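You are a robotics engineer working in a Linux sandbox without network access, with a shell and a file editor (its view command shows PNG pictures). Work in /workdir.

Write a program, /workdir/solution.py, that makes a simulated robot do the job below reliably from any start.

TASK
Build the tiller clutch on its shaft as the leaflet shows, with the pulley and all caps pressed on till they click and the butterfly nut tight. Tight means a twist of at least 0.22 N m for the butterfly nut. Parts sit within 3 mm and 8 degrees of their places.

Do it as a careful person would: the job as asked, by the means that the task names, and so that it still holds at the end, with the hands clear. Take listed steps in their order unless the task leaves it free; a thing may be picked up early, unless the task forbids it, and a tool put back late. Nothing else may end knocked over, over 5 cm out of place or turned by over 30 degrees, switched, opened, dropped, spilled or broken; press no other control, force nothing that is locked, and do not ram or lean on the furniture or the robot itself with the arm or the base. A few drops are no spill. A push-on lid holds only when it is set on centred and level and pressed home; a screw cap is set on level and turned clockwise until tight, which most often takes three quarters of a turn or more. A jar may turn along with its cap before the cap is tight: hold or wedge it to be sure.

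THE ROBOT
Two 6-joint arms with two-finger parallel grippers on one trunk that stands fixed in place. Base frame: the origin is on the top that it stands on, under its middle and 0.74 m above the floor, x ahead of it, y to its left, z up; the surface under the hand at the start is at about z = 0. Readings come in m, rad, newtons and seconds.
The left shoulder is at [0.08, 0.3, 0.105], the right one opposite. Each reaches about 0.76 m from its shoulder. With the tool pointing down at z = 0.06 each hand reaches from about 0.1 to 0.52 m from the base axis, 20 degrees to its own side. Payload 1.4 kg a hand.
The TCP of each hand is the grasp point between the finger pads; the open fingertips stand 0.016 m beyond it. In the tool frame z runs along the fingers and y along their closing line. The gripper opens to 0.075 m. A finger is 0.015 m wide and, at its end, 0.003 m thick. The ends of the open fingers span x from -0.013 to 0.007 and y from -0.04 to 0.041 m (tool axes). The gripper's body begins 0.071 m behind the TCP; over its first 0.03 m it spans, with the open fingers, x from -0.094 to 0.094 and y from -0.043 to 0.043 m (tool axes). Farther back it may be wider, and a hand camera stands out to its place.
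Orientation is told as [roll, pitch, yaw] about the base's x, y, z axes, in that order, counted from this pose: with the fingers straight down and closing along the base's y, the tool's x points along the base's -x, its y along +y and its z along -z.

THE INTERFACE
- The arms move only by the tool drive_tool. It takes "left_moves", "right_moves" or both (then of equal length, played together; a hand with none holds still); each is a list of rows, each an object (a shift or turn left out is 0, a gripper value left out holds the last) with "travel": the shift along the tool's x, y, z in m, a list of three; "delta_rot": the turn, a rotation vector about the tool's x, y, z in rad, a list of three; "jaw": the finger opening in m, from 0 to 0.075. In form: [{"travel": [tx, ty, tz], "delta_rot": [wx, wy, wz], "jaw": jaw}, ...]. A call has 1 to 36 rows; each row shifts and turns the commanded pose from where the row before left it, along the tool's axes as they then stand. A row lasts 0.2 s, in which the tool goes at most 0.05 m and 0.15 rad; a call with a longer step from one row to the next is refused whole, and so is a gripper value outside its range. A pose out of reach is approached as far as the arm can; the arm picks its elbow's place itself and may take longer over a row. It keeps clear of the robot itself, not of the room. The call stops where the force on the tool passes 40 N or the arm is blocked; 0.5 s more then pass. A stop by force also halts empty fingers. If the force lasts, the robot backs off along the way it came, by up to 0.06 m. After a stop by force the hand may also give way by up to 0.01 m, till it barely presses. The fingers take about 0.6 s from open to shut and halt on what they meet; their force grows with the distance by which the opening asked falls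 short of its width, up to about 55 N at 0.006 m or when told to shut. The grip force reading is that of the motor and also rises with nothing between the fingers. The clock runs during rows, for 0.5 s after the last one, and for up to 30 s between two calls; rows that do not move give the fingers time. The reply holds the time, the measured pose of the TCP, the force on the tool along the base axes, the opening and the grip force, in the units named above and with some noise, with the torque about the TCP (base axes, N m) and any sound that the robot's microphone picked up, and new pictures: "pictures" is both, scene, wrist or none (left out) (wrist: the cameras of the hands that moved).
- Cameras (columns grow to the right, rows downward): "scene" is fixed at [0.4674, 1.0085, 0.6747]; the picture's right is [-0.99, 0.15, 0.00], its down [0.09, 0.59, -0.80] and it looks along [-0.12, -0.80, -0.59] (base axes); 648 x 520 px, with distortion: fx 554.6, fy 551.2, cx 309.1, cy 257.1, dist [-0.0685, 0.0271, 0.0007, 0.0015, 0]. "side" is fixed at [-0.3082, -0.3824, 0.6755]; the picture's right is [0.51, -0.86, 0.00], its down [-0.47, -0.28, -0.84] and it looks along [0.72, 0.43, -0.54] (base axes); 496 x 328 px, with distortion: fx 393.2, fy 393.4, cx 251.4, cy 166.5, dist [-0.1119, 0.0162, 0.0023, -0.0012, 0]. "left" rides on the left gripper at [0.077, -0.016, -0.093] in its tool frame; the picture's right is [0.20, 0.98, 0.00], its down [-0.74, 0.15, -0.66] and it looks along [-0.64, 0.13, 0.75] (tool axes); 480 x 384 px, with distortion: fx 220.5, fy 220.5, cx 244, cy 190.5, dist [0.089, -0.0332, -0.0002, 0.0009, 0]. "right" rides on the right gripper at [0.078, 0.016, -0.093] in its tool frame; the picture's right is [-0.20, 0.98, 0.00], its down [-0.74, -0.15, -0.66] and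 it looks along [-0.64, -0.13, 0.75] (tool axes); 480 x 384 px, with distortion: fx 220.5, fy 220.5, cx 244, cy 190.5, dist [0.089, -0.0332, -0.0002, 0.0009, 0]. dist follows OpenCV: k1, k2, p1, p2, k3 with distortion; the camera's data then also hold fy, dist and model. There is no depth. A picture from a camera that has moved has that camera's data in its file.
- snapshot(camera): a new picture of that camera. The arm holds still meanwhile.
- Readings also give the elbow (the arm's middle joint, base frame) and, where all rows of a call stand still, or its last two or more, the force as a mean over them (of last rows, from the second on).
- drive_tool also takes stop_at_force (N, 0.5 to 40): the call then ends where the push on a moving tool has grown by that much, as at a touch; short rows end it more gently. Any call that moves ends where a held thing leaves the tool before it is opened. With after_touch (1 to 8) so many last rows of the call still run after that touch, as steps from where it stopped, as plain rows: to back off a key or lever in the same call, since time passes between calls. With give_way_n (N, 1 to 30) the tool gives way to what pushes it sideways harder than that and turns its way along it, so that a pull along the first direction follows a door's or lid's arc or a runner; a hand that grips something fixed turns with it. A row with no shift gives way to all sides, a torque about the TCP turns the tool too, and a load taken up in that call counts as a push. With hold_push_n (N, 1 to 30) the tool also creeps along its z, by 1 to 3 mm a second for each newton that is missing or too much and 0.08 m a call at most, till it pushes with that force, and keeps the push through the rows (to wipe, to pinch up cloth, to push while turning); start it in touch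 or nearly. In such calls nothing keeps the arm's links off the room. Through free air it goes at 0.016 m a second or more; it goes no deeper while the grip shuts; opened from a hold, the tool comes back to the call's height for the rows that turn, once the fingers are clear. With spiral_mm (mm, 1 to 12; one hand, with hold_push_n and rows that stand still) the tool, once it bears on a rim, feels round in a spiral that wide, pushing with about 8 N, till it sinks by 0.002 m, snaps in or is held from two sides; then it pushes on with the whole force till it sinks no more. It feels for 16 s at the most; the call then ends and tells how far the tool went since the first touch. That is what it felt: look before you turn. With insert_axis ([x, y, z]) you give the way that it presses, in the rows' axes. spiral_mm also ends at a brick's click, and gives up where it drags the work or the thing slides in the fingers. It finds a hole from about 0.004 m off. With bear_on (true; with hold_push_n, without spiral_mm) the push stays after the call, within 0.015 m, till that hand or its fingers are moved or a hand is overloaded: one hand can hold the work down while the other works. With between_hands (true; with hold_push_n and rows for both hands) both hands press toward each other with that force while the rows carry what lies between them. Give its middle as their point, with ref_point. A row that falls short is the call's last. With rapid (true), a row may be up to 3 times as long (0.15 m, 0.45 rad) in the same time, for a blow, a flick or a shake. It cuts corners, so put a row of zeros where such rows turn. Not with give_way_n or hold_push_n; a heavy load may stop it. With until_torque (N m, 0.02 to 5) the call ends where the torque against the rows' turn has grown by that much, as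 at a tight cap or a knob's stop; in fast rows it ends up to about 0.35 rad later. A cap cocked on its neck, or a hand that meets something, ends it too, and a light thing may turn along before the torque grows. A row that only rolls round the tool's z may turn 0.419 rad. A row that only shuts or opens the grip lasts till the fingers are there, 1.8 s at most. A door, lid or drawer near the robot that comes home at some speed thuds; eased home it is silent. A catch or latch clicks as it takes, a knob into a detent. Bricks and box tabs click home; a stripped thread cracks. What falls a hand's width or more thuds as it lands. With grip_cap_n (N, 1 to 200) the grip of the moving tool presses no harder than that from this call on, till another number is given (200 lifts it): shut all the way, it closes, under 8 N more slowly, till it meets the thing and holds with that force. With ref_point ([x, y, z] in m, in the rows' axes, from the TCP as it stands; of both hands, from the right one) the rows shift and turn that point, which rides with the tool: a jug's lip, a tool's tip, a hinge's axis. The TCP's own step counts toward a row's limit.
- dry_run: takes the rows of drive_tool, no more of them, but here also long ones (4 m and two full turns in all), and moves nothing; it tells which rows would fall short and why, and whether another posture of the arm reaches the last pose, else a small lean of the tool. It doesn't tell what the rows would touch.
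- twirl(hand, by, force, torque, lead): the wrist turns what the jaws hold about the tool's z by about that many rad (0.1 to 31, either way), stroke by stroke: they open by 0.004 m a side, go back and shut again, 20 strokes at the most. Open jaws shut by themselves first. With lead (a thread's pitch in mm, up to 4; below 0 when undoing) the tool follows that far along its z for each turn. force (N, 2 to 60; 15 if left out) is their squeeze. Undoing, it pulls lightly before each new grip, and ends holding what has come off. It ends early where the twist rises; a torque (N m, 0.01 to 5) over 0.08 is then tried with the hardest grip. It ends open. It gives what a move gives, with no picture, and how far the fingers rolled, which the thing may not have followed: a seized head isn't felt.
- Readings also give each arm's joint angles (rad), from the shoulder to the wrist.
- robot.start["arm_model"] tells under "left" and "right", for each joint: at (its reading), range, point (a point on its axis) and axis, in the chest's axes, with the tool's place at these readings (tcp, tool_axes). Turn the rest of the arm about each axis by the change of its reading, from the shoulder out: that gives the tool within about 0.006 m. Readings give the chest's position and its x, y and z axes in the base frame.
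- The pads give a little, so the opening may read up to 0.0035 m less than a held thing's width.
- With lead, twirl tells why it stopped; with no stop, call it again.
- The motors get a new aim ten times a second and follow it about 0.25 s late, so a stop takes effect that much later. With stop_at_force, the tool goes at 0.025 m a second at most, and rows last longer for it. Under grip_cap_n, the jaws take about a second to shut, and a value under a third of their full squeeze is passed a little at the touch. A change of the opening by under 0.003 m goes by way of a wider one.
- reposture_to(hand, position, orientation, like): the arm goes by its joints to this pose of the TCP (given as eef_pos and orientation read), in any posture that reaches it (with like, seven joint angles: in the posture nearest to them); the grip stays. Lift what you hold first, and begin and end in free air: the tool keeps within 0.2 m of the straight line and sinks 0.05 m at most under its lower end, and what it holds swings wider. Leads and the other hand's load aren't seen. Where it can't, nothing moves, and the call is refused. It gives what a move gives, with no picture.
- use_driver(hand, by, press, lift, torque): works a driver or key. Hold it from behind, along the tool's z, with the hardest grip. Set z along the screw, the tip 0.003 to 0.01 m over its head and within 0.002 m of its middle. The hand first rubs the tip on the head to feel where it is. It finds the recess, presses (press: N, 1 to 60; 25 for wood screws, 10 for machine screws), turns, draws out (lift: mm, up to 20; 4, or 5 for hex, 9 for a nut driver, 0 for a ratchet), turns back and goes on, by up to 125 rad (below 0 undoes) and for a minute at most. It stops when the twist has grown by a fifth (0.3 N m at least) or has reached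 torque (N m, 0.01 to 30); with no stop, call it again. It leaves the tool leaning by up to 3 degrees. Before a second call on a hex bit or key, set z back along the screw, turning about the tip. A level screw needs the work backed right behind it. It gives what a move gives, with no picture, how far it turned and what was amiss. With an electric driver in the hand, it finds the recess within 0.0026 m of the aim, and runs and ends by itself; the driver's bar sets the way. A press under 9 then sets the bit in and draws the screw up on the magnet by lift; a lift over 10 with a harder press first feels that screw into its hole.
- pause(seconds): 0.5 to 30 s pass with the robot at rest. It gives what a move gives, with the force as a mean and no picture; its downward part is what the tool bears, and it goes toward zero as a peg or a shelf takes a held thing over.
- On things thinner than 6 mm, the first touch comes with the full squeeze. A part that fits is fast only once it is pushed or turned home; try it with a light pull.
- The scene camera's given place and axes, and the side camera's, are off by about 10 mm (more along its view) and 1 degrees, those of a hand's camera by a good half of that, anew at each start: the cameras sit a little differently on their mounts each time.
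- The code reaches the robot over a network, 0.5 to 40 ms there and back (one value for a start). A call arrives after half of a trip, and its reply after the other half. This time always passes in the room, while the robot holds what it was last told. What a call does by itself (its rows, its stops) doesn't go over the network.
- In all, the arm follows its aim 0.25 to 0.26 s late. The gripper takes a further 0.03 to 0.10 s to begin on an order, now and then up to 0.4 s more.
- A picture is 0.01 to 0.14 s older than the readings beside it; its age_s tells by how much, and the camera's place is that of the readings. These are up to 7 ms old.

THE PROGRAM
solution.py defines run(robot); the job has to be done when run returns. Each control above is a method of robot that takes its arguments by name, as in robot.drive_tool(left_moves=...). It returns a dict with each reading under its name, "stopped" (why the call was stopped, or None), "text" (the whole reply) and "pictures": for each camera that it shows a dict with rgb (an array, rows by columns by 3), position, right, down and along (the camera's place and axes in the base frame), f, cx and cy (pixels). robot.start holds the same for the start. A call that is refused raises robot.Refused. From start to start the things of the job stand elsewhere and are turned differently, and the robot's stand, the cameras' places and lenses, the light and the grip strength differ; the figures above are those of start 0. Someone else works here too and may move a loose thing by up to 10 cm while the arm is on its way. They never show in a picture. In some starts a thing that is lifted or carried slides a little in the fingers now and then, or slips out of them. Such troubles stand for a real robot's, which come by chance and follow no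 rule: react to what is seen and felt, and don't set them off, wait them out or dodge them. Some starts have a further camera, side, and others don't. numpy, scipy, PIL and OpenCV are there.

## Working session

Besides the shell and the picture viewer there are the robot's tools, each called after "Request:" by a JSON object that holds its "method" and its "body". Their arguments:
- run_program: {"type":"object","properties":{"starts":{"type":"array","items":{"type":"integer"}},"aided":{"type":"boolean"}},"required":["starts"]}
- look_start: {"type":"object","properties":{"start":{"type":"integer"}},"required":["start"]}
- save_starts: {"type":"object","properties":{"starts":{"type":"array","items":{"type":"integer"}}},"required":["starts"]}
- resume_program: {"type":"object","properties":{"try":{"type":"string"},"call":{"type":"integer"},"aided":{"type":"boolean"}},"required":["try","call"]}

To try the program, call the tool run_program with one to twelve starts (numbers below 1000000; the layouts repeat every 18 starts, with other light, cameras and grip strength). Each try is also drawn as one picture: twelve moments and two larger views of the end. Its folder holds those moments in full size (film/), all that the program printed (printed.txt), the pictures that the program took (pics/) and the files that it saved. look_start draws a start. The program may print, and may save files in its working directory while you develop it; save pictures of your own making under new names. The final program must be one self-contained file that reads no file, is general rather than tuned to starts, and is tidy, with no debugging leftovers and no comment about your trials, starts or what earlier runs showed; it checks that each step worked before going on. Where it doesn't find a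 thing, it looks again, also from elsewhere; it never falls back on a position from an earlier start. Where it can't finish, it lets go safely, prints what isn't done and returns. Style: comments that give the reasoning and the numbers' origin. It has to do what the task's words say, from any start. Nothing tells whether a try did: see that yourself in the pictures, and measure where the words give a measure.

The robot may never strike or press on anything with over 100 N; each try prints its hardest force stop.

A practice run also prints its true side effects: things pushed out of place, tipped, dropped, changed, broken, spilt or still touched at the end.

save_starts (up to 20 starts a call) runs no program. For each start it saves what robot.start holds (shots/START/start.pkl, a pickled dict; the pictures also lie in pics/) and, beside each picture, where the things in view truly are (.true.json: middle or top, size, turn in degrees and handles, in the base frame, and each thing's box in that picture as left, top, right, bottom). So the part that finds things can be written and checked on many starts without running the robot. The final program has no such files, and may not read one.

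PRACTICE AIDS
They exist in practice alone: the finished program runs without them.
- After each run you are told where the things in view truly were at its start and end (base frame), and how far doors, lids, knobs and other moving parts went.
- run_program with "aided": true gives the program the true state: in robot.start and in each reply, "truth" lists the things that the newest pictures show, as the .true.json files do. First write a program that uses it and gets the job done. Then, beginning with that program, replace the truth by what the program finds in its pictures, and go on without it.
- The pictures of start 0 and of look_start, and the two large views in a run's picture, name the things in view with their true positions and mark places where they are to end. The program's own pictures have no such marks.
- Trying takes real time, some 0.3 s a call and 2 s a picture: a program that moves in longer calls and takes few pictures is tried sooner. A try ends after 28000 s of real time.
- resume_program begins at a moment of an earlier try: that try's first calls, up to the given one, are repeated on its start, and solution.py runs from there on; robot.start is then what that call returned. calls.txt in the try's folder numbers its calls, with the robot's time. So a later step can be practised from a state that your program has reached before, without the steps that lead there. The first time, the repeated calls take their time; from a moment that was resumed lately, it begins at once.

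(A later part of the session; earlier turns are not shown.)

```bash
cd /workdir && cat src/80_planning.py src/85_handling.py src/86_far.py
```

```text
# --------------------------------------------------------------------------------------------
# Choosing grips. The farther out, the more the hand has to be tipped to reach; a part keeps that
# tip in the fingers, so the grip has to suit both the place where it lies and its seat.
# --------------------------------------------------------------------------------------------

# The hand comes down on a part from this high, and opens this much wider than the part.
APPROACH = 0.045
SPARE = 0.016
# A grip that makes the part be put down and taken anew counts as this much strain.
DETOUR = 6.0


def strain(arm, tools, solids, opening, rise):
    """How awkward tool poses and the way straight up from them are; infinite where impossible."""
    flat_tools = tools.reshape(-1, 4, 4)
    q = arm.solve(shift(z=rise * np.array([[0], [0.4], [1]])) @ flat_tools)
    room = np.minimum(leeway(q), np.nan_to_num(q[..., 2] - STRAIGHT_ELBOW) / 2).min(0)
    able = room > 0.025
    q = q[:, able]
    gap = gaps(arm, q, solids, opening, enough=0.015, alone=True)
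    gap = gap.reshape(3, -1, gap.shape[1]).min(0)
    centres, radii = balls_at(arm, q[0], opening)
    body = np.minimum(gap, centres[..., Z] - radii)[:, :FINGER_BALLS].min(1) + 3 * MM
    fingers = gap[:, FINGER_BALLS:].min(1)
    closeness = 5 * MM / np.maximum(body, 1e-6) + 7 * MM / np.maximum(fingers, 1e-6)
    lean = np.pi - lean_of(flat_tools[able])
    cost = np.full(len(flat_tools), np.inf)
    cost[able] = np.where(closeness < 8, closeness, np.inf) + 0.08 / room[able] + 0.1 * abs(q[0, :, 5]) + 2 * lean**2
    return cost.reshape(tools.shape[:-2])


def table_strain(bench, arm, thing, hold, tools):
    return strain(arm, shift(z=hold.sink) @ tools, bench.solids([thing], close=True), hold.opening(SPARE), APPROACH)


def free_spots(bench, thing, kind, count):
    """Poses (spot, turn) for a kind on the table where it is known to be bare and both arms reach well."""
    spots = flat(*combinations(np.arange(0.14, 0.55, 0.04), np.arange(-0.6, 0.61, 0.04)))
    room = np.min([distance_to(solid, spots[:, :3, 3] + [0, 0, 5 * MM]) for solid in bench.solids([thing], close=True)], 0)
    unseen = np.array([np.minimum(bench.chance[cells_from(spot[:3, 3]) < 0.06], 1).mean() for spot in spots])
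    reach = np.sort([abs(apart(spots, FEET[worker.side]) - 0.36) for worker in bench.workers], 0)
    rank = reach[0] + 0.5 * reach[-1] - 4 * np.minimum(room, 0.11) + 0.5 * unseen + 9 * ~bench.on_table(spots[:, :3, 3], 0.1)
    return spots[np.argsort(rank)[:count], None] @ turn(Z, ROUND[::2]) @ shift(-kind.middle[X, 3])


def goals_for(bench, thing, step):
    """The poses that a part may be carried to next: its seats or, if it has to be righted first, the table."""
    kind = thing.kind
    goals = free_spots(bench, thing, kind.toward, 8).reshape(-1, 4, 4) if kind.turns else bench.free_seats(step)
    return goals @ kind.righted


def goal_strain(bench, arm, thing, step, grasps):
    """The strain at each goal with each grasp."""
    # The fingertips are meant to end next to the part below, so the last 5 mm to a seat aren't looked at.
    low, high = (0, APPROACH) if thing.kind.turns else (5 * MM, step.rise + HOVER)
    tools = (shift(z=low) @ goals_for(bench, thing, step))[:, None] @ grasps
    return strain(arm, tools, bench.solids([thing], close=True), thing.kind.holds[0].opening(SPARE / 2), high - low)


# grasp is the tool's pose in the part's frame, once that has been given a turn that leaves the part alike.
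Plan = namedtuple("Plan", "strain thing arm hold grasp turn", defaults=[np.eye(4)])


def reluctance(bench, arm, failures, shape):
    """With each failure of an arm it is liked less, and chance has more of a say in the choice."""
    return failures.count(arm) + 0.4 * len(failures) * bench.random.uniform(size=shape)


def choose_grasp(bench, step, failures=()):
    """The easiest way to take a part for a step."""
    kind = min((thing.kind for thing in bench.loose(step.kind)), key=lambda kind: kind.turns)
    things = [thing for thing in bench.loose() if thing.kind is kind]
    turns, plans = turn(Z, kind.alike)[:, None], []
    for arm in bench.workers:
        seating = goal_strain(bench, arm, things[0], step, kind.holds[0].grasps).min(0)
        for hold, onward in zip(kind.holds, (np.minimum(seating, DETOUR), DETOUR)):
            for thing in things:
                cost = table_strain(bench, arm, thing, hold, thing.pose @ turns @ hold.grasps) + onward
                cost += reluctance(bench, arm, failures, cost.shape)
                alike, grasp = np.unravel_index(cost.argmin(), cost.shape)
                plans.append(Plan(cost.min(), thing, arm, hold, hold.grasps[grasp], turns[alike, 0]))
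    return min(plans, key=lambda plan: plan.strain)


def choose_spot(bench, arm, thing, hold, step):
    """A pose on the table for a held part, from where it is easy to take it on to its seat."""
    spots = free_spots(bench, thing, thing.kind, 20)
    final, onward = thing.kind.holds[0], []
    for taker in bench.workers:
        seating = np.minimum(goal_strain(bench, taker, thing, step, final.grasps).min(0), 50)
        good = np.argsort(seating)[:3]
        onward.append((table_strain(bench, taker, thing, final, spots[:, :, None] @ final.grasps[good]) + seating[good]).min(-1))
    onward = np.minimum(np.min(onward, 0), 100)
    if len(thing.kind.alike) > 2:
        onward = onward.min(1, keepdims=True)
    cost = table_strain(bench, arm, thing, hold, spots @ inverse(thing.grip)) + onward
    return cost.min(), spots[np.unravel_index(cost.argmin(), cost.shape)]
# --------------------------------------------------------------------------------------------
# Handling the parts.
# --------------------------------------------------------------------------------------------

# Where to aim a part that catches on its pin, in turn. Play and chamfers forgive about 0.8 mm.
NUDGES = np.r_[np.zeros((2, 2)), circle(1.3)[::6], circle(2.6)[::3]] * MM
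# Fingers that have closed to less than this hold nothing.
EMPTY = 1.5 * MM


class Errand:
    """One arm's work on one part."""

    def __init__(self, bench, step, plan):
        self.bench, self.step, self.kind = bench, step, plan.thing.kind
        self.thing, self.arm, self.hold, self.grasp = plan.thing, plan.arm, plan.hold, plan.grasp
        self.thing.pose = self.thing.pose @ plan.turn

    def carry_out(self):
        """Takes the part and fits or rights it, or puts it down for a better grip; each detour makes it less choosy."""
        self.take()
        costs = goal_strain(self.bench, self.arm, self.thing, self.step, inverse(self.thing.grip))
        goal = goals_for(self.bench, self.thing, self.step)[costs.argmin()]
        if self.hold is not self.kind.holds[0] or costs.min() > DETOUR * (1 + self.thing.detours + self.kind.turns):
            self.put_down()
        elif self.kind.turns:
            self.set_down(goal, arrived=True)
        else:
            self.install(goal)

    def tool_for(self, pose, height=0.0):
        """The tool's pose that has the held part so high over a pose."""
        return shift(z=height) @ pose @ inverse(self.thing.grip)

    def miss(self, pose):
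        """How far the held part's middle is from where it would be at a pose."""
        return ((self.arm.tool @ self.thing.grip - pose) @ self.kind.middle)[:3, 3]

    def confirm(self):
        """A last look before reaching down, as someone may have moved the part."""
        bench, thing = self.bench, self.thing
        view, before = self.arm.look(), thing.middle
        bench.notice(view)
        if thing not in bench.things or thing.kind is not self.kind:
            raise Setback(f"the {self.kind.name} is no longer there")
        seen = refit(view, self.kind, thing.pose, 0.018)
        note("confirm", view, self.kind.shape, thing.pose, Fit(seen.pose, 0, 0, seen.merit, 0))  #D
        if seen.merit < 0.45:
            bench.forget(thing)
            raise Setback(f"the {self.kind.name} doesn't show where it was")
        thing.move_to(seen.pose)
        if apart(thing.middle, before) > 0.008 or length(between(before, thing.middle)[3:]) > 10 * DEG:
            raise Setback(f"the {self.kind.name} lies differently than it seemed")

    def hover_over(self, tool, opening):
        """Goes over a pose; the second, short move lets the arm stop swinging before a picture."""
        over = shift(z=APPROACH) @ tool
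        self.bench.make_way_for(self.arm)
        self.arm.set_jaw(opening)
        self.bench.travel(self.arm, self.arm.solve(over))
        self.arm.slide(over, 0.2)

    def take(self):
        arm, thing = self.arm, self.thing
        self.hover_over(thing.pose @ self.grasp, self.hold.opening(SPARE))
        self.confirm()
        tool = thing.pose @ self.grasp
        if not np.isfinite(table_strain(self.bench, arm, thing, self.hold, tool)):
            raise Setback(f"the {self.kind.name} needs another grip than it seemed")
        arm.settle(shift(z=0.02) @ tool)
        if arm.settle(tool) > 4 * MM:
            raise Setback(f"the {arm.side} hand doesn't get down to the {self.kind.name}")
        arm.set_jaw(0, grip_cap_n=200)
        note("closed", (between(tool, arm.tool)[:3] / MM).round(1), arm.opening)  #D
        if not self.holds():
            self.let_go(thing.pose, APPROACH)
            self.bench.forget(thing)
            raise Setback(f"the fingers didn't get the {self.kind.name}")
        # The fingers centre what they close on.
        thing.grip = shift(y=-between(arm.tool, tool)[Y]) @ inverse(arm.tool) @ thing.pose
        arm.burden = self.kind.weight
        arm.slide(shift(z=APPROACH) @ tool)
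        self.check_grip(5, 2)

    def holds(self):
        """The pads give, so the opening reads up to 3.5 mm under the part's width."""
        return abs(self.arm.opening + 1.2 * MM - self.hold.width) < 2.8 * MM

    def fit_grip(self, view, ahead, down, tip=0.0):
        """Seeks the held part so far ahead or back and down (mm), and tipped so far between the pads.

        Gives the merit of the fit and the grip that it shows, but for any tip.
        """
        guess, tool = self.arm.tool @ self.thing.grip, inverse(self.thing.grip)
        pads = shift(*(tool @ shift(z=0.01))[:3, 3]) @ turn(Z, yaw_of(tool))
        shaft = posts_in(guess, self.bench.base, SHAFT)

        def shape(eye):
            return unhidden(eye, (self.kind.shape if self.kind is NUT else self.kind.outline)(eye), shaft)

        x, z, angle = combinations(np.arange(-ahead, ahead + 1), np.arange(-down, min(down, 2) + 1), np.arange(-tip, tip + 0.01, 0.1))
        poses = guess @ pads @ shift(x * MM, 0, z * MM) @ turn(Y, angle) @ inverse(pads)
        doubt = spread(np.array([1 + ahead / 3, 0.35, 0.7 + down / 3]) * MM, [0.005, 0.005 + tip / 2, 0.015], pads)
        fit = view.fit(shape, guess, doubt, (3, 2, 2), poses[view.scan(shape, poses).argmax()])
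        note("wide" if tip else "grip", view, shape, guess, fit)  #D
        x, y, z, _, _, yaw = between(guess @ pads, fit.pose @ pads)
        return fit.score / self.kind.par, self.thing.grip @ pads @ flat(x, y, yaw, z) @ inverse(pads)

    def check_grip(self, ahead=0, down=0):
        """Looks how the part sits in the fingers, and whether it has slid. Gives the picture."""
        thing = self.thing
        if not self.holds():
            raise Setback(f"the {self.kind.name} has slipped")
        view = self.arm.look()
        merit, grip = self.fit_grip(view, ahead, down)
        wide_merit, wide_grip = self.fit_grip(view, 9, 18, 0.3)
        if wide_merit > max(merit + 0.2, 0.62) and length((wide_grip - thing.grip)[:3, 3]) > 3.5 * MM:
            thing.grip = wide_grip
            raise Setback(f"the {self.kind.name} has slid in the fingers")
        if merit > 0.6:
            thing.grip = grip
        thing.pose = self.arm.tool @ thing.grip
        return view

    def let_go(self, pose, rise, arrived=False):
        """Leaves the part at a pose; if it has arrived at its goal, it is righted there."""
        arm, thing = self.arm, self.thing
        arm.burden = 0
        arm.bear()
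        arm.set_jaw(self.hold.opening(SPARE / 2))
        thing.pose, thing.grip, thing.merit = pose, None, float(arrived)
        if arrived:
            thing.kind, thing.pose = self.kind.toward, pose @ inverse(self.kind.righted)
        arm.slide(shift(z=rise) @ arm.tool)

    def put_down(self):
        """Sets the part on a free spot of the table, to be taken anew."""
        cost, spot = choose_spot(self.bench, self.arm, self.thing, self.hold, self.step)
        if not np.isfinite(cost):
            raise Setback(f"there is no place to put the {self.kind.name} down")
        self.thing.detours += 1
        self.set_down(spot)

    def set_down(self, spot, arrived=False):
        self.bench.travel(self.arm, self.arm.solve(self.tool_for(spot, APPROACH)), self.thing)
        self.arm.slide(self.tool_for(spot, 0.012))
        if self.arm.opening < EMPTY:
            raise Setback(f"the {self.kind.name} has slipped out of the fingers")
        self.arm.slide(self.tool_for(spot, -2 * MM), 0.2, free=False)
        note("down", (self.miss(spot) / MM).round(1), self.arm.force)  #D
        self.let_go(spot, APPROACH, arrived)

    def regain(self, seat):
        """A part that has slipped out over its seat may have dropped onto it, so the fingers feel for it there."""
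        if not self.holds():
            self.arm.set_jaw(self.hold.opening(SPARE / 2))
            self.feed(shift(z=self.step.proud + 0.5 * MM) @ seat)
            self.arm.set_jaw(0)
        if not self.holds():
            self.arm.set_jaw(self.hold.opening(SPARE / 2))
            raise Setback(f"the {self.kind.name} has slipped out of the fingers")

    def feed(self, seat, aside=(0, 0)):
        """Lowers the part in short steps, so that it never presses hard, as far as it goes."""
        while True:
            goal = max(self.miss(seat)[Z] - 0.01, -2 * MM)
            self.arm.slide(shift(*aside) @ self.tool_for(seat, goal), 0.15, free=False)
            height = self.miss(seat)[Z]
            if not 0.5 * MM < height < goal + 4 * MM or goal <= -2 * MM or self.arm.opening < self.hold.width - 4 * MM:
                return height

    def press(self, clicks):
        """Presses harder and harder till the count of clicks is reached; they take about 12 N."""
        for push in (10, 16, 22):
            if self.bench.link.clicks < clicks:
                self.arm.bear(push)
        self.arm.bear()
        return self.bench.link.clicks >= clicks

    def install(self, seat):
        """Brings the held part over its seat and down onto it, and lets go."""
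        bench, arm, thing, step = self.bench, self.arm, self.thing, self.step
        clicks, over = bench.link.clicks + 1, step.rise + HOVER
        bench.travel(arm, arm.solve(self.tool_for(seat, over + 5 * MM)), thing)
        arm.slide(self.tool_for(seat, over), 0.2)
        if arm.opening > EMPTY:
            seat = bench.base_in(self.check_grip()) @ inverse(bench.base) @ seat
            arm.settle(self.tool_for(seat, step.rise + 4 * MM))
        trim = np.zeros(2)
        for nudge in NUDGES:
            self.regain(seat)
            height = self.feed(seat, nudge + trim)
            if not self.holds():
                continue
            note("fed", (self.miss(seat) / MM).round(1), arm.force)  #D
            trim = np.clip(trim + 0.7 * (nudge - self.miss(seat)[:2]), -3 * MM, 3 * MM)
            if height < step.slack and (not step.clicks or self.press(clicks)):
                break
            arm.slide(self.tool_for(seat, min(height, step.rise) + 8 * MM), 0.3, free=False)
        else:
            raise Setback(f"the {self.kind.name} doesn't go on")
        note("seated", (self.miss(seat) / MM).round(1))  #D
        thing.fitted = True
        self.let_go(seat, over - self.miss(seat)[Z], arrived=True)

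    def back_off(self):
        arm, thing = self.arm, self.thing
        arm.bear()
        clear = SHAFT_TOP * MM + HOVER if apart(arm.tool, self.bench.base) < 0.07 else APPROACH
        rise = clear - (arm.tool @ (FINGERTIPS if thing.grip is None else thing.grip))[Z, 3]
        if rise > 0:
            arm.slide(shift(z=rise) @ arm.tool, free=False)

    def recover(self):
        """After a setback: gets the hand clear, and the part back on the table or off the list."""
        arm, thing = self.arm, self.thing
        for remedy in (self.back_off, self.put_down, self.put_down, self.set_down_here):
            if thing.grip is not None and (arm.opening < EMPTY or arm.jaw):
                self.bench.forget(thing, line(thing.pose, arm.tool @ thing.grip))
                self.bench.dropped, thing.grip = self.kind.upright, None
            if thing.grip is None:
                arm.burden = 0
            if thing.grip is not None or remedy == self.back_off:
                try:
                    remedy()
                except Setback as setback:
                    print(f"Recovering by other means, as {setback}.")

    def set_down_here(self):
        """The last resort: lowers the part onto whatever is below it."""
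        pose = self.arm.tool @ self.thing.grip
        self.feed(shift(z=-pose[Z, 3]) @ pose)
        self.bench.forget(self.thing, [pose])
        self.let_go(pose, APPROACH)
# --------------------------------------------------------------------------------------------
# Parts that lie too far out to be gripped. Laid low on its side, the hand reaches 8 cm farther,
# and the straight front edge of its lower finger sweeps such a part along an arc: inward if
# there is reach to spare for that, else over toward the other arm.
# --------------------------------------------------------------------------------------------

# Up to this far from an arm's foot any part can be gripped.
EASY_REACH = 0.6
# How far along its arc the finger is; it comes down a little short of the part.
SWEEP = np.linspace(-0.012, 0.14, 10)
# With this opening the upper finger passes over the part and the gripper's body clears the table.
SWEEP_OPENING = 0.04


def choose_sweep(bench, thing, failures):
    """The best sweep, as a plan with the tool's poses along it in the frame of the part where it lies."""
    radius = max(np.hypot(x - thing.kind.middle[X, 3] / MM, y) + size for x, y, size, _, _ in thing.kind.posts) * MM
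    side, inward, pitch, overlap, arc_radius = combinations(
        (-1, 1), np.array([-5, 0, 5, 12, 20, 30, 45]) * DEG, np.array([66, 71, 75]) * DEG, (8 * MM, 14 * MM), (0.75, 0.25)
    )
    # The tool in a frame that lies on the table under the part, with x along the hand.
    tools = hand_at(0, pitch) @ turn(Z, side * np.pi / 2)
    corners = carry(tools[:, None, None], finger_corners(SWEEP_OPENING))
    tip, lowest = corners[:, :, 0].min((1, 2)), corners[..., Z].min((1, 2, 3))
    tools = shift(overlap - tip[:, X], -side * (radius + FINGER_FRONT * MM), -lowest) @ tools
    # Pushed near the fingertip, a part may slip off it; pushed high up, it may topple.
    risk = 0.03 / overlap + 3 * (tip[:, Z] - lowest + overlap * np.cos(pitch)) / radius
    solids, plans = bench.solids([thing], close=True), []
    for arm in bench.workers:
        out = (thing.middle - FEET[arm.side])[:, 3]
        centre = flat(*thing.middle[:2, 3], np.arctan2(out[Y], out[X]) + side * inward) @ shift(-arc_radius)
        places = centre @ turn(Z, np.outer(SWEEP, side / arc_radius)) @ shift(arc_radius)
        room = np.min([distance_to(solid, places[2:, :, :3, 3].reshape(-1, 3) + [0, 0, 4 * MM]) for solid in solids], 0)
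        left = np.min([apart(places[-1], FEET[worker.side]) for worker in bench.workers], 0) - EASY_REACH
        cost = strain(arm, places[::3] @ tools, solids, SWEEP_OPENING, APPROACH).max(0) + risk + 100 * np.maximum(left, 0)
        cost += reluctance(bench, arm, failures, cost.shape) + 20 * (room.reshape(-1, len(cost)) < radius).sum(0)
        plans.append(Plan(cost.min(), thing, arm, None, inverse(thing.pose) @ (places @ tools)[:, cost.argmin()]))
    return min(plans, key=lambda plan: plan.strain)


class Sweep(Errand):
    def carry_out(self):
        arm, thing = self.arm, self.thing
        tools = thing.pose @ self.grasp
        self.hover_over(tools[0], SWEEP_OPENING)
        # At full stretch the arm's model errs by some 4 mm in height.
        view = arm.look()
        seen = refit(view, self.kind, thing.pose, 0.03, 4 * MM)
        note("confirm", view, self.kind.shape, thing.pose, Fit(seen.pose, 0, 0, seen.merit, 0))  #D
        if seen.merit < 0.55:
            self.bench.forget(thing)
            raise Setback(f"the {self.kind.name} doesn't show where it was")
        moved = (seen.middle - thing.middle)[:3, 3]
        thing.pose, thing.merit, tools = seen.pose, 0, shift(*moved) @ tools
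        if length(moved) > 0.012 or leeway(arm.solve(tools)).min() < 0:
            raise Setback(f"the {self.kind.name} lies differently than it seemed")
        arm.settle(shift(z=0.022) @ tools[0])
        # The finger rests lightly on the table all the way, which keeps it at the right height.
        arm.slide(tools[0], 0.1, free=False)
        arm.bear(3)
        note("down", (between(tools[0], arm.tool)[:3] / MM).round(1), arm.force)  #D
        arm.burden = -1
        arm.follow(arm.solve(tools[1:]), 0.2, free=False)
        note("swept", (between(tools[-1], arm.tool)[:3] / MM).round(1), arm.force)  #D
        arm.burden = 0
        arm.bear()
        moved = arm.tool @ inverse(tools[1]) @ thing.pose
        thing.pose = shift(*(moved - thing.pose)[:2, 3]) @ thing.pose
        arm.slide(shift(z=APPROACH) @ tools[-3], 0.3)
```

```bash
cd /workdir && cat src/87_nut.py src/90_run.py src/05_debug.py dev/build.py dev/chaos.py dev/drops.py dev/full.py dev/rs.sh; cat solution.py
```

```text
# --------------------------------------------------------------------------------------------
# The butterfly nut. Over the shaft the hand can't always point straight down, so it swings
# round the shaft as it is, stroke by stroke. Closing fingers turn the nut to a grip on its hub
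# or on its wing tips, however it stands.
# --------------------------------------------------------------------------------------------

# The wings span 39 mm.
CLEAR_OF_WINGS = 0.054
THREAD_PITCH = 1.5 * MM
# The nut runs with 0.04 N m. Readings err by up to 0.1 N m, hence the margin over 0.22 N m.
SEATED, TIGHT = 0.15, 0.38
STROKE_ROWS = 25
HUB = Hold(18, 3)


def choose_stroke(bench, nut, failures):
    """The longest clockwise stroke round the nut, half a turn at most, as a plan with its tool poses."""
    headings = -np.arange(2 * STROKE_ROWS) * np.pi / STROKE_ROWS
    grasps = turn(Z, headings)[:, None] @ HUB.grasps
    strokes = (np.arange(len(headings))[:, None] + np.arange(STROKE_ROWS + 1)) % len(headings)
    plans = []
    for arm in bench.workers:
        cost = strain(arm, nut.pose @ grasps, bench.solids([nut], close=True), CLEAR_OF_WINGS, APPROACH)
        cost = np.maximum.accumulate(cost[strokes], 1) - np.arange(STROKE_ROWS + 1)[:, None]
        cost += 3 * reluctance(bench, arm, failures, cost.shape)
        first, rows, grasp = np.unravel_index(cost.argmin(), cost.shape)
        plans.append(Plan(cost.min(), nut, arm, HUB, grasps[strokes[first, : rows + 1], grasp]))
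    return min(plans, key=lambda plan: plan.strain)


class Tightening(Errand):
    def height_seen(self):
        """Looks how high over its seat the nut is, and notes how its wings stand."""
        bench, nut = self.bench, self.thing
        self.arm.set_jaw(WIDEST)
        view = self.arm.look()
        seat = bench.base_in(view) @ inverse(bench.base) @ nut.pose
        doubt = spread([0.4 * MM, 0.4 * MM, 2 * MM], [0.01, 0.01, 0.05])
        fits = []
        for yaw in np.arange(0, np.pi, 10 * DEG):
            poses = seat @ flat(0, 0, yaw, np.arange(-3, 12) * MM)
            fits.append(view.fit(NUT.outline, poses[view.scan(NUT.outline, poses).argmax()], doubt, (2, 2)))
        fit = max(fits, key=lambda fit: fit.score)
        note("verify", view, NUT.outline, seat, fit)  #D
        nut.pose = nut.pose @ turn(Z, yaw_of(inverse(seat) @ fit.pose))
        return (fit.pose - seat)[Z, 3]

    def carry_out(self):
        """Runs the nut down with a light grip; once it is seated, one stroke with a firm grip tightens it."""
        arm, stroke = self.arm, self.thing.pose @ self.grasp
        middle = len(stroke) // 2
        self.hover_over(stroke[middle], WIDEST)
        height = max(self.height_seen(), 0)
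        arm.jaw = CLEAR_OF_WINGS
        arm.slide(shift(z=height) @ stroke[middle])
        squeeze, torque = 20, SEATED
        for _ in range(40):
            path = arm.solve(shift(z=height) @ stroke)
            arm.follow(path[length(path - arm.q).argmin() :: -1])
            arm.set_jaw(0, grip_cap_n=squeeze)
            stopped = arm.drive((path + arm.bias + arm.give(path, 3))[1:], until_torque=torque)
            note("stroke", len(stroke), arm.opening, arm.force, arm.torque, stopped[:60])  #D
            self.release()
            height = max(height - THREAD_PITCH * len(stroke) / STROKE_ROWS / 2, 0)
            if "torque" in stopped:
                if torque == TIGHT:
                    break
                squeeze, torque = 200, TIGHT
        else:
            raise Setback("the butterfly nut doesn't come tight")
        at = length(path - arm.q).argmin()
        arm.follow(path[np.linspace(at, middle, abs(at - middle) + 1).astype(int)])
        arm.slide(shift(z=APPROACH) @ stroke[middle])
        if self.height_seen() > 3 * MM:
            raise Setback("the butterfly nut is tight, but seems to be short of its seat")

    def release(self):
        self.arm.bear()
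        self.arm.set_jaw(CLEAR_OF_WINGS)

    def back_off(self):
        self.release()
        super().back_off()
# --------------------------------------------------------------------------------------------
# The job.
# --------------------------------------------------------------------------------------------

ATTEMPTS = 18


def attempt(errand, failures):
    """Whether an errand went through without a setback."""
    try:
        errand.carry_out()
        return True
    except Setback as setback:
        print(f"Trying again, as {setback}.")
        failures.append(errand.arm)
        errand.recover()
        return False


def fit_part(bench, step):
    """Gets one part of a step onto its seat, with a fresh start after each setback or detour."""
    failures = []
    for _ in range(ATTEMPTS):
        if len(failures) > 2:
            bench.dropped = step.kind
        bench.find(step.kind)
        bench.link.daring = min(4 * len(failures), 12)
        work, plan = Errand, choose_grasp(bench, step, failures)
        if not np.isfinite(plan.strain):
            work, plan = Sweep, choose_sweep(bench, plan.thing, failures)
        note("plan", step.kind.name, plan.arm.side, "F%d" % FALLEN.index(plan.thing.kind) if plan.thing.kind in FALLEN else "", round(plan.strain, 1), np.round(np.pi - lean_of(plan.grasp), 1).max(), plan.thing.pose[:2, 3].round(3))  #D
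        if not np.isfinite(plan.strain):
            print(f"Looking again, as no hand gets at the {step.kind.name} where it seems to lie.")
            failures.append(None)
            bench.forget(plan.thing)
        else:
            attempt(work(bench, step, plan), failures)
        if plan.thing.fitted:
            return plan.thing
    raise Setback(f"the {step.kind.name} didn't go on in {ATTEMPTS} attempts")


def tighten(bench, nut, step):
    failures = []
    while not attempt(Tightening(bench, step, choose_stroke(bench, nut, failures)), failures):
        if len(failures) == 4:
            raise Setback("the butterfly nut can't be got tight on its seat")


def run(robot):
    bench, undone = Bench(robot), list(STEPS)
    try:
        bench.get_bearings()
        bench.search({step.kind: len(step.seats) for step in STEPS}, 20)
        for step in STEPS:
            parts = [fit_part(bench, step) for _ in step.seats]
            if step.kind is NUT:
                tighten(bench, parts[0], step)
            undone.remove(step)
        popped = sum(step.clicks * len(step.seats) for step in STEPS) - bench.link.clicks
        print(f"Not done: {popped} of the pressed parts popped off again." if popped > 0 else "The clutch is built.")
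    except Setback as setback:
        print(f"Stopping, as {setback}. Not done: {', '.join(step.kind.name for step in undone)}.")
    for arm in bench.arms:
        bench.make_way_for(arm)
def note(*args):  #D
    pass  #D
import glob,sys
def build(out='/workdir/dev/prog.py'):
    s='\n\n\n'.join(open(f).read().strip('\n') for f in sorted(glob.glob('/workdir/src/*.py')))+'\n'
    open(out,'w').write(s); return s
if __name__=='__main__': build(*sys.argv[1:])
from drops import *
def body(b,p=.45,once=True):
    rng=np.random.default_rng(int(b.base[0,3]*1e6)); travel=Bench.travel; seen=set()
    def t(self,arm,goal,held=None,margin=TRAVEL_GAP):
        key=sum(t.fitted for t in self.things)
        if held and key not in seen and held.kind is not DRUM:
            seen.add(key)
            if rng.random()<p: slip_in_next(arm,rng)
        try: travel(self,arm,goal,held,margin)
        except Setback as e:
            if 'emul' in str(e):
                x=true_of(self,held.kind.upright,[t for t in self.things if t is not held]); say('DROPPED',held.kind.name,x and (x['centre'],x['tilt'],round(length(x['centre'][:2]-b.base[:2,3])*1000)))
            raise
        finally: self.link.__dict__.pop('call',0)
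    Bench.travel=t
    try: job(b)
    finally: Bench.travel=travel
from full import *
import full
def slip_in_next(arm,rng):
    """the next drive of several rows opens the jaws on the way"""
    link=arm.link; call=Link.call
    def once(name,**k):
        rows=k.get(arm.side+'_moves',[])
        if name!='drive_tool' or len(rows)<4: return call(link,name,**k)
        del link.call; i=rng.integers(0,len(rows)); w=min(arm.opening+.007,.075)
        for r in rows[i:]: r['jaw']=w
        del rows[i+3:]
        call(link,name,**k); r=dict(call(link,name,**{arm.side+'_moves':[dict(jaw=0.)]*3}))
        A=arm.aim
        for x in rows: A=A@motion(x['travel']+x['delta_rot'])
        arm.aim=A; raise Setback('emulated slip')
    link.call=once
def true_of(b,kind,others):
    T=[]
    for cam in b.link.robot.start['pictures']:
        if cam in FEET: continue
        T+=[t for t in b.link.call('snapshot',camera=cam)['truth'] if t['name']==NAMES.get(kind.name,kind.name) and all(length(np.array(t['centre'])[:2]-o.middle[:2,3])>.012 for o in others if o.kind is kind)]
        if T: return T[0]
def body(b):
    rng=np.random.default_rng(int(b.base[0,3]*1e6)); D=[]
    for step in STEPS:
        for _ in step.seats:
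            if not b.loose(step.kind): continue
            plan=choose_grasp(b,step)
            if not np.isfinite(plan.strain): continue
            e=Errand(b,step,plan); th=plan.thing
            try:
                e.take(); costs=goal_strain(b,e.arm,th,step,inverse(th.grip))
                goal=e.tool_for(b.free_seats(step)[costs.argmin()],step.rise+.023) if costs.min()<20 else e.tool_for(choose_spot(b,e.arm,th,e.hold,step)[1],.06)
                slip_in_next(e.arm,rng); b.travel(e.arm,e.arm.solve(goal),th)
            except Setback as x:
                if 'emul' not in str(x):
                    b.link.__dict__.pop('call',0); e.recover(); continue
            b.things.remove(th); e.arm.burden=0; at=e.arm.tool[:3,3]
            try:
                e.arm.set_jaw(WIDEST); b.park(e.arm); t=true_of(b,step.kind,b.things)
                print(step.kind.name,'from',np.round(at*1000).astype(int),t and (np.round((t['centre']-at*[1,1,0])*1000).astype(int),t['tilt'],round(length(t['centre'][:2]-b.base[:2,3])*1000)),file=S['f'],flush=True)
                if not t: continue
                for k in range(2):
                    arm=min(b.workers,key=lambda a:length(FEET[a.side][:3,3]-t['centre'])); b.make_way_for(arm)
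                    q=b.viewpoints(arm,np.array(t['centre']),.2,.3,TRAVEL_GAP,20)
                    if len(q):
                        sight=arm.camera(q)[:,:3,3]-t['centre']; b.travel(arm,q[np.argmin(length(sight)+.4*abs(unit(sight)[:,Z]-.8)-k*.1*length(q-arm.q))]); arm.set_jaw(WIDEST); pic=b.link.snapshot(arm.side); v=arm.look(pic); D.append((step.kind.name,t,pic,v.pose,np.packbits(v.clear),b.base))
                d=Thing(step.kind,shift(*t['centre'])@inverse(step.kind.middle)); d.fitted=True; b.things.append(d)
            except Setback as x: say(x)
    pickle.dump(D,open('drops.pkl','wb'))
from harness import *
NAMES={'shoe':'clutch shoe','drum':'clutch drum','pulley':'belt pulley'}
S=dict(rec=None,kind=None,b=None); IM=[]; NOTES=[]
def near_truth():
    b,rec=S['b'],S['rec']; a=S.get('arm'); T=[t for t in rec.log[-1].get('truth',[]) if t['name']==NAMES.get(S['kind'],S['kind'])]
    if not T or not a: return ''
    p=[x for x in b.arms if x.side==a][0].tool[:3,3]; t=min(T,key=lambda t:length(t['centre']-p)); return f"T{np.round(np.array(t['centre'])*1000).astype(int)} y{t['yaw']:.0f} t{t.get('tilt')}"
def note(tag,*a):
    if tag=='plan': S['kind'],S['arm']=a[:2]
    if a and isinstance(a[0],View):
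        v,sh,g,f=a; im=crop(v,[(sh,f.pose)],150,1.0 if tag=='base' else 1.7,text=f"{S['rec'].n} {tag} {f.score:.2f}"); IM.append(im); NOTES.append((S['rec'].n,tag,S['kind'],g,f.pose,f.score,im,v.pose,v.arm.tool,v.arm.side,np.packbits(v.clear)))
        a=(np.round(between(g,f.pose)*K6,1),round(f.score,2))
    print(' ' if tag!='plan' else '',S['rec'].n,tag,*a,near_truth() if tag not in('base','plan') else '',file=S['f'],flush=True)
def say(*a): print(S['rec'].n,'!',*a,file=S['f'],flush=True); (a[0]!='search' and 'emul' not in a[0]) and print(S['rec'].n,' '.join(map(str,a)).replace('Trying again, as the ','')[:300 if 'File' in a[0] else 90])
prog.note=note; prog.print=say
def ck(b,name):
    n=S['rec'].n; pickle.dump(b,open(f'ck{n}.pkl','wb')); print('== ck',n,name,round(max(r.get('clock',0) for r in S['rec'].log[-3:])),file=S['f'],flush=True)
def job(b,upto=None):
    for step in STEPS:
        while sum(t.fitted and t.kind is step.kind for t in b.things)<len(step.seats): ck(b,step.kind.name); fit_part(b,step)
        if step.kind is NUT and not getattr(b,'tight',0): ck(b,'tighten'); S['kind']=NUT.name; S['arm']='left'; tighten(b,[t for t in b.things if t.fitted and t.kind is NUT][0],step); b.tight=1
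        if step.kind is upto: return
    ck(b,'done')
    for a in b.arms: b.park(a)
    print('DONE clicks',b.link.clicks)
def main(resume=None,body=job):
    def run(robot):
        rec=S['rec']=Rec(robot); S['f']=open('trace.txt','w'); NOTES.clear()
        try:
            if resume: b=S['b']=restore(rec,*resume)
            else:
                b=S['b']=Bench(rec); b.get_bearings(); ck(b,'bearings'); b.search({s.kind:len(s.seats) for s in STEPS},20)
            body(b)
        except Setback as e: say('GAVE UP',e)
        except Exception: say(traceback.format_exc()[-600:])
        pickle.dump(rec.log,open('log.pkl','wb')); pickle.dump(NOTES,open('notes.pkl','wb'))
    return run
# rs.sh run n : make solution.py resume from a checkpoint; no args: from the start
cd /workdir/dev && python3 build.py
if [ -z "$1" ]; then A=""; else A="resume=('$1',$2)"; fi
echo "import sys; sys.path.insert(0,'/workdir/dev'); import full; run=full.main($A)" > /workdir/solution.py
import sys; sys.path.insert(0,'/workdir/dev'); import chaos; run=chaos.main(body=chaos.body)
```

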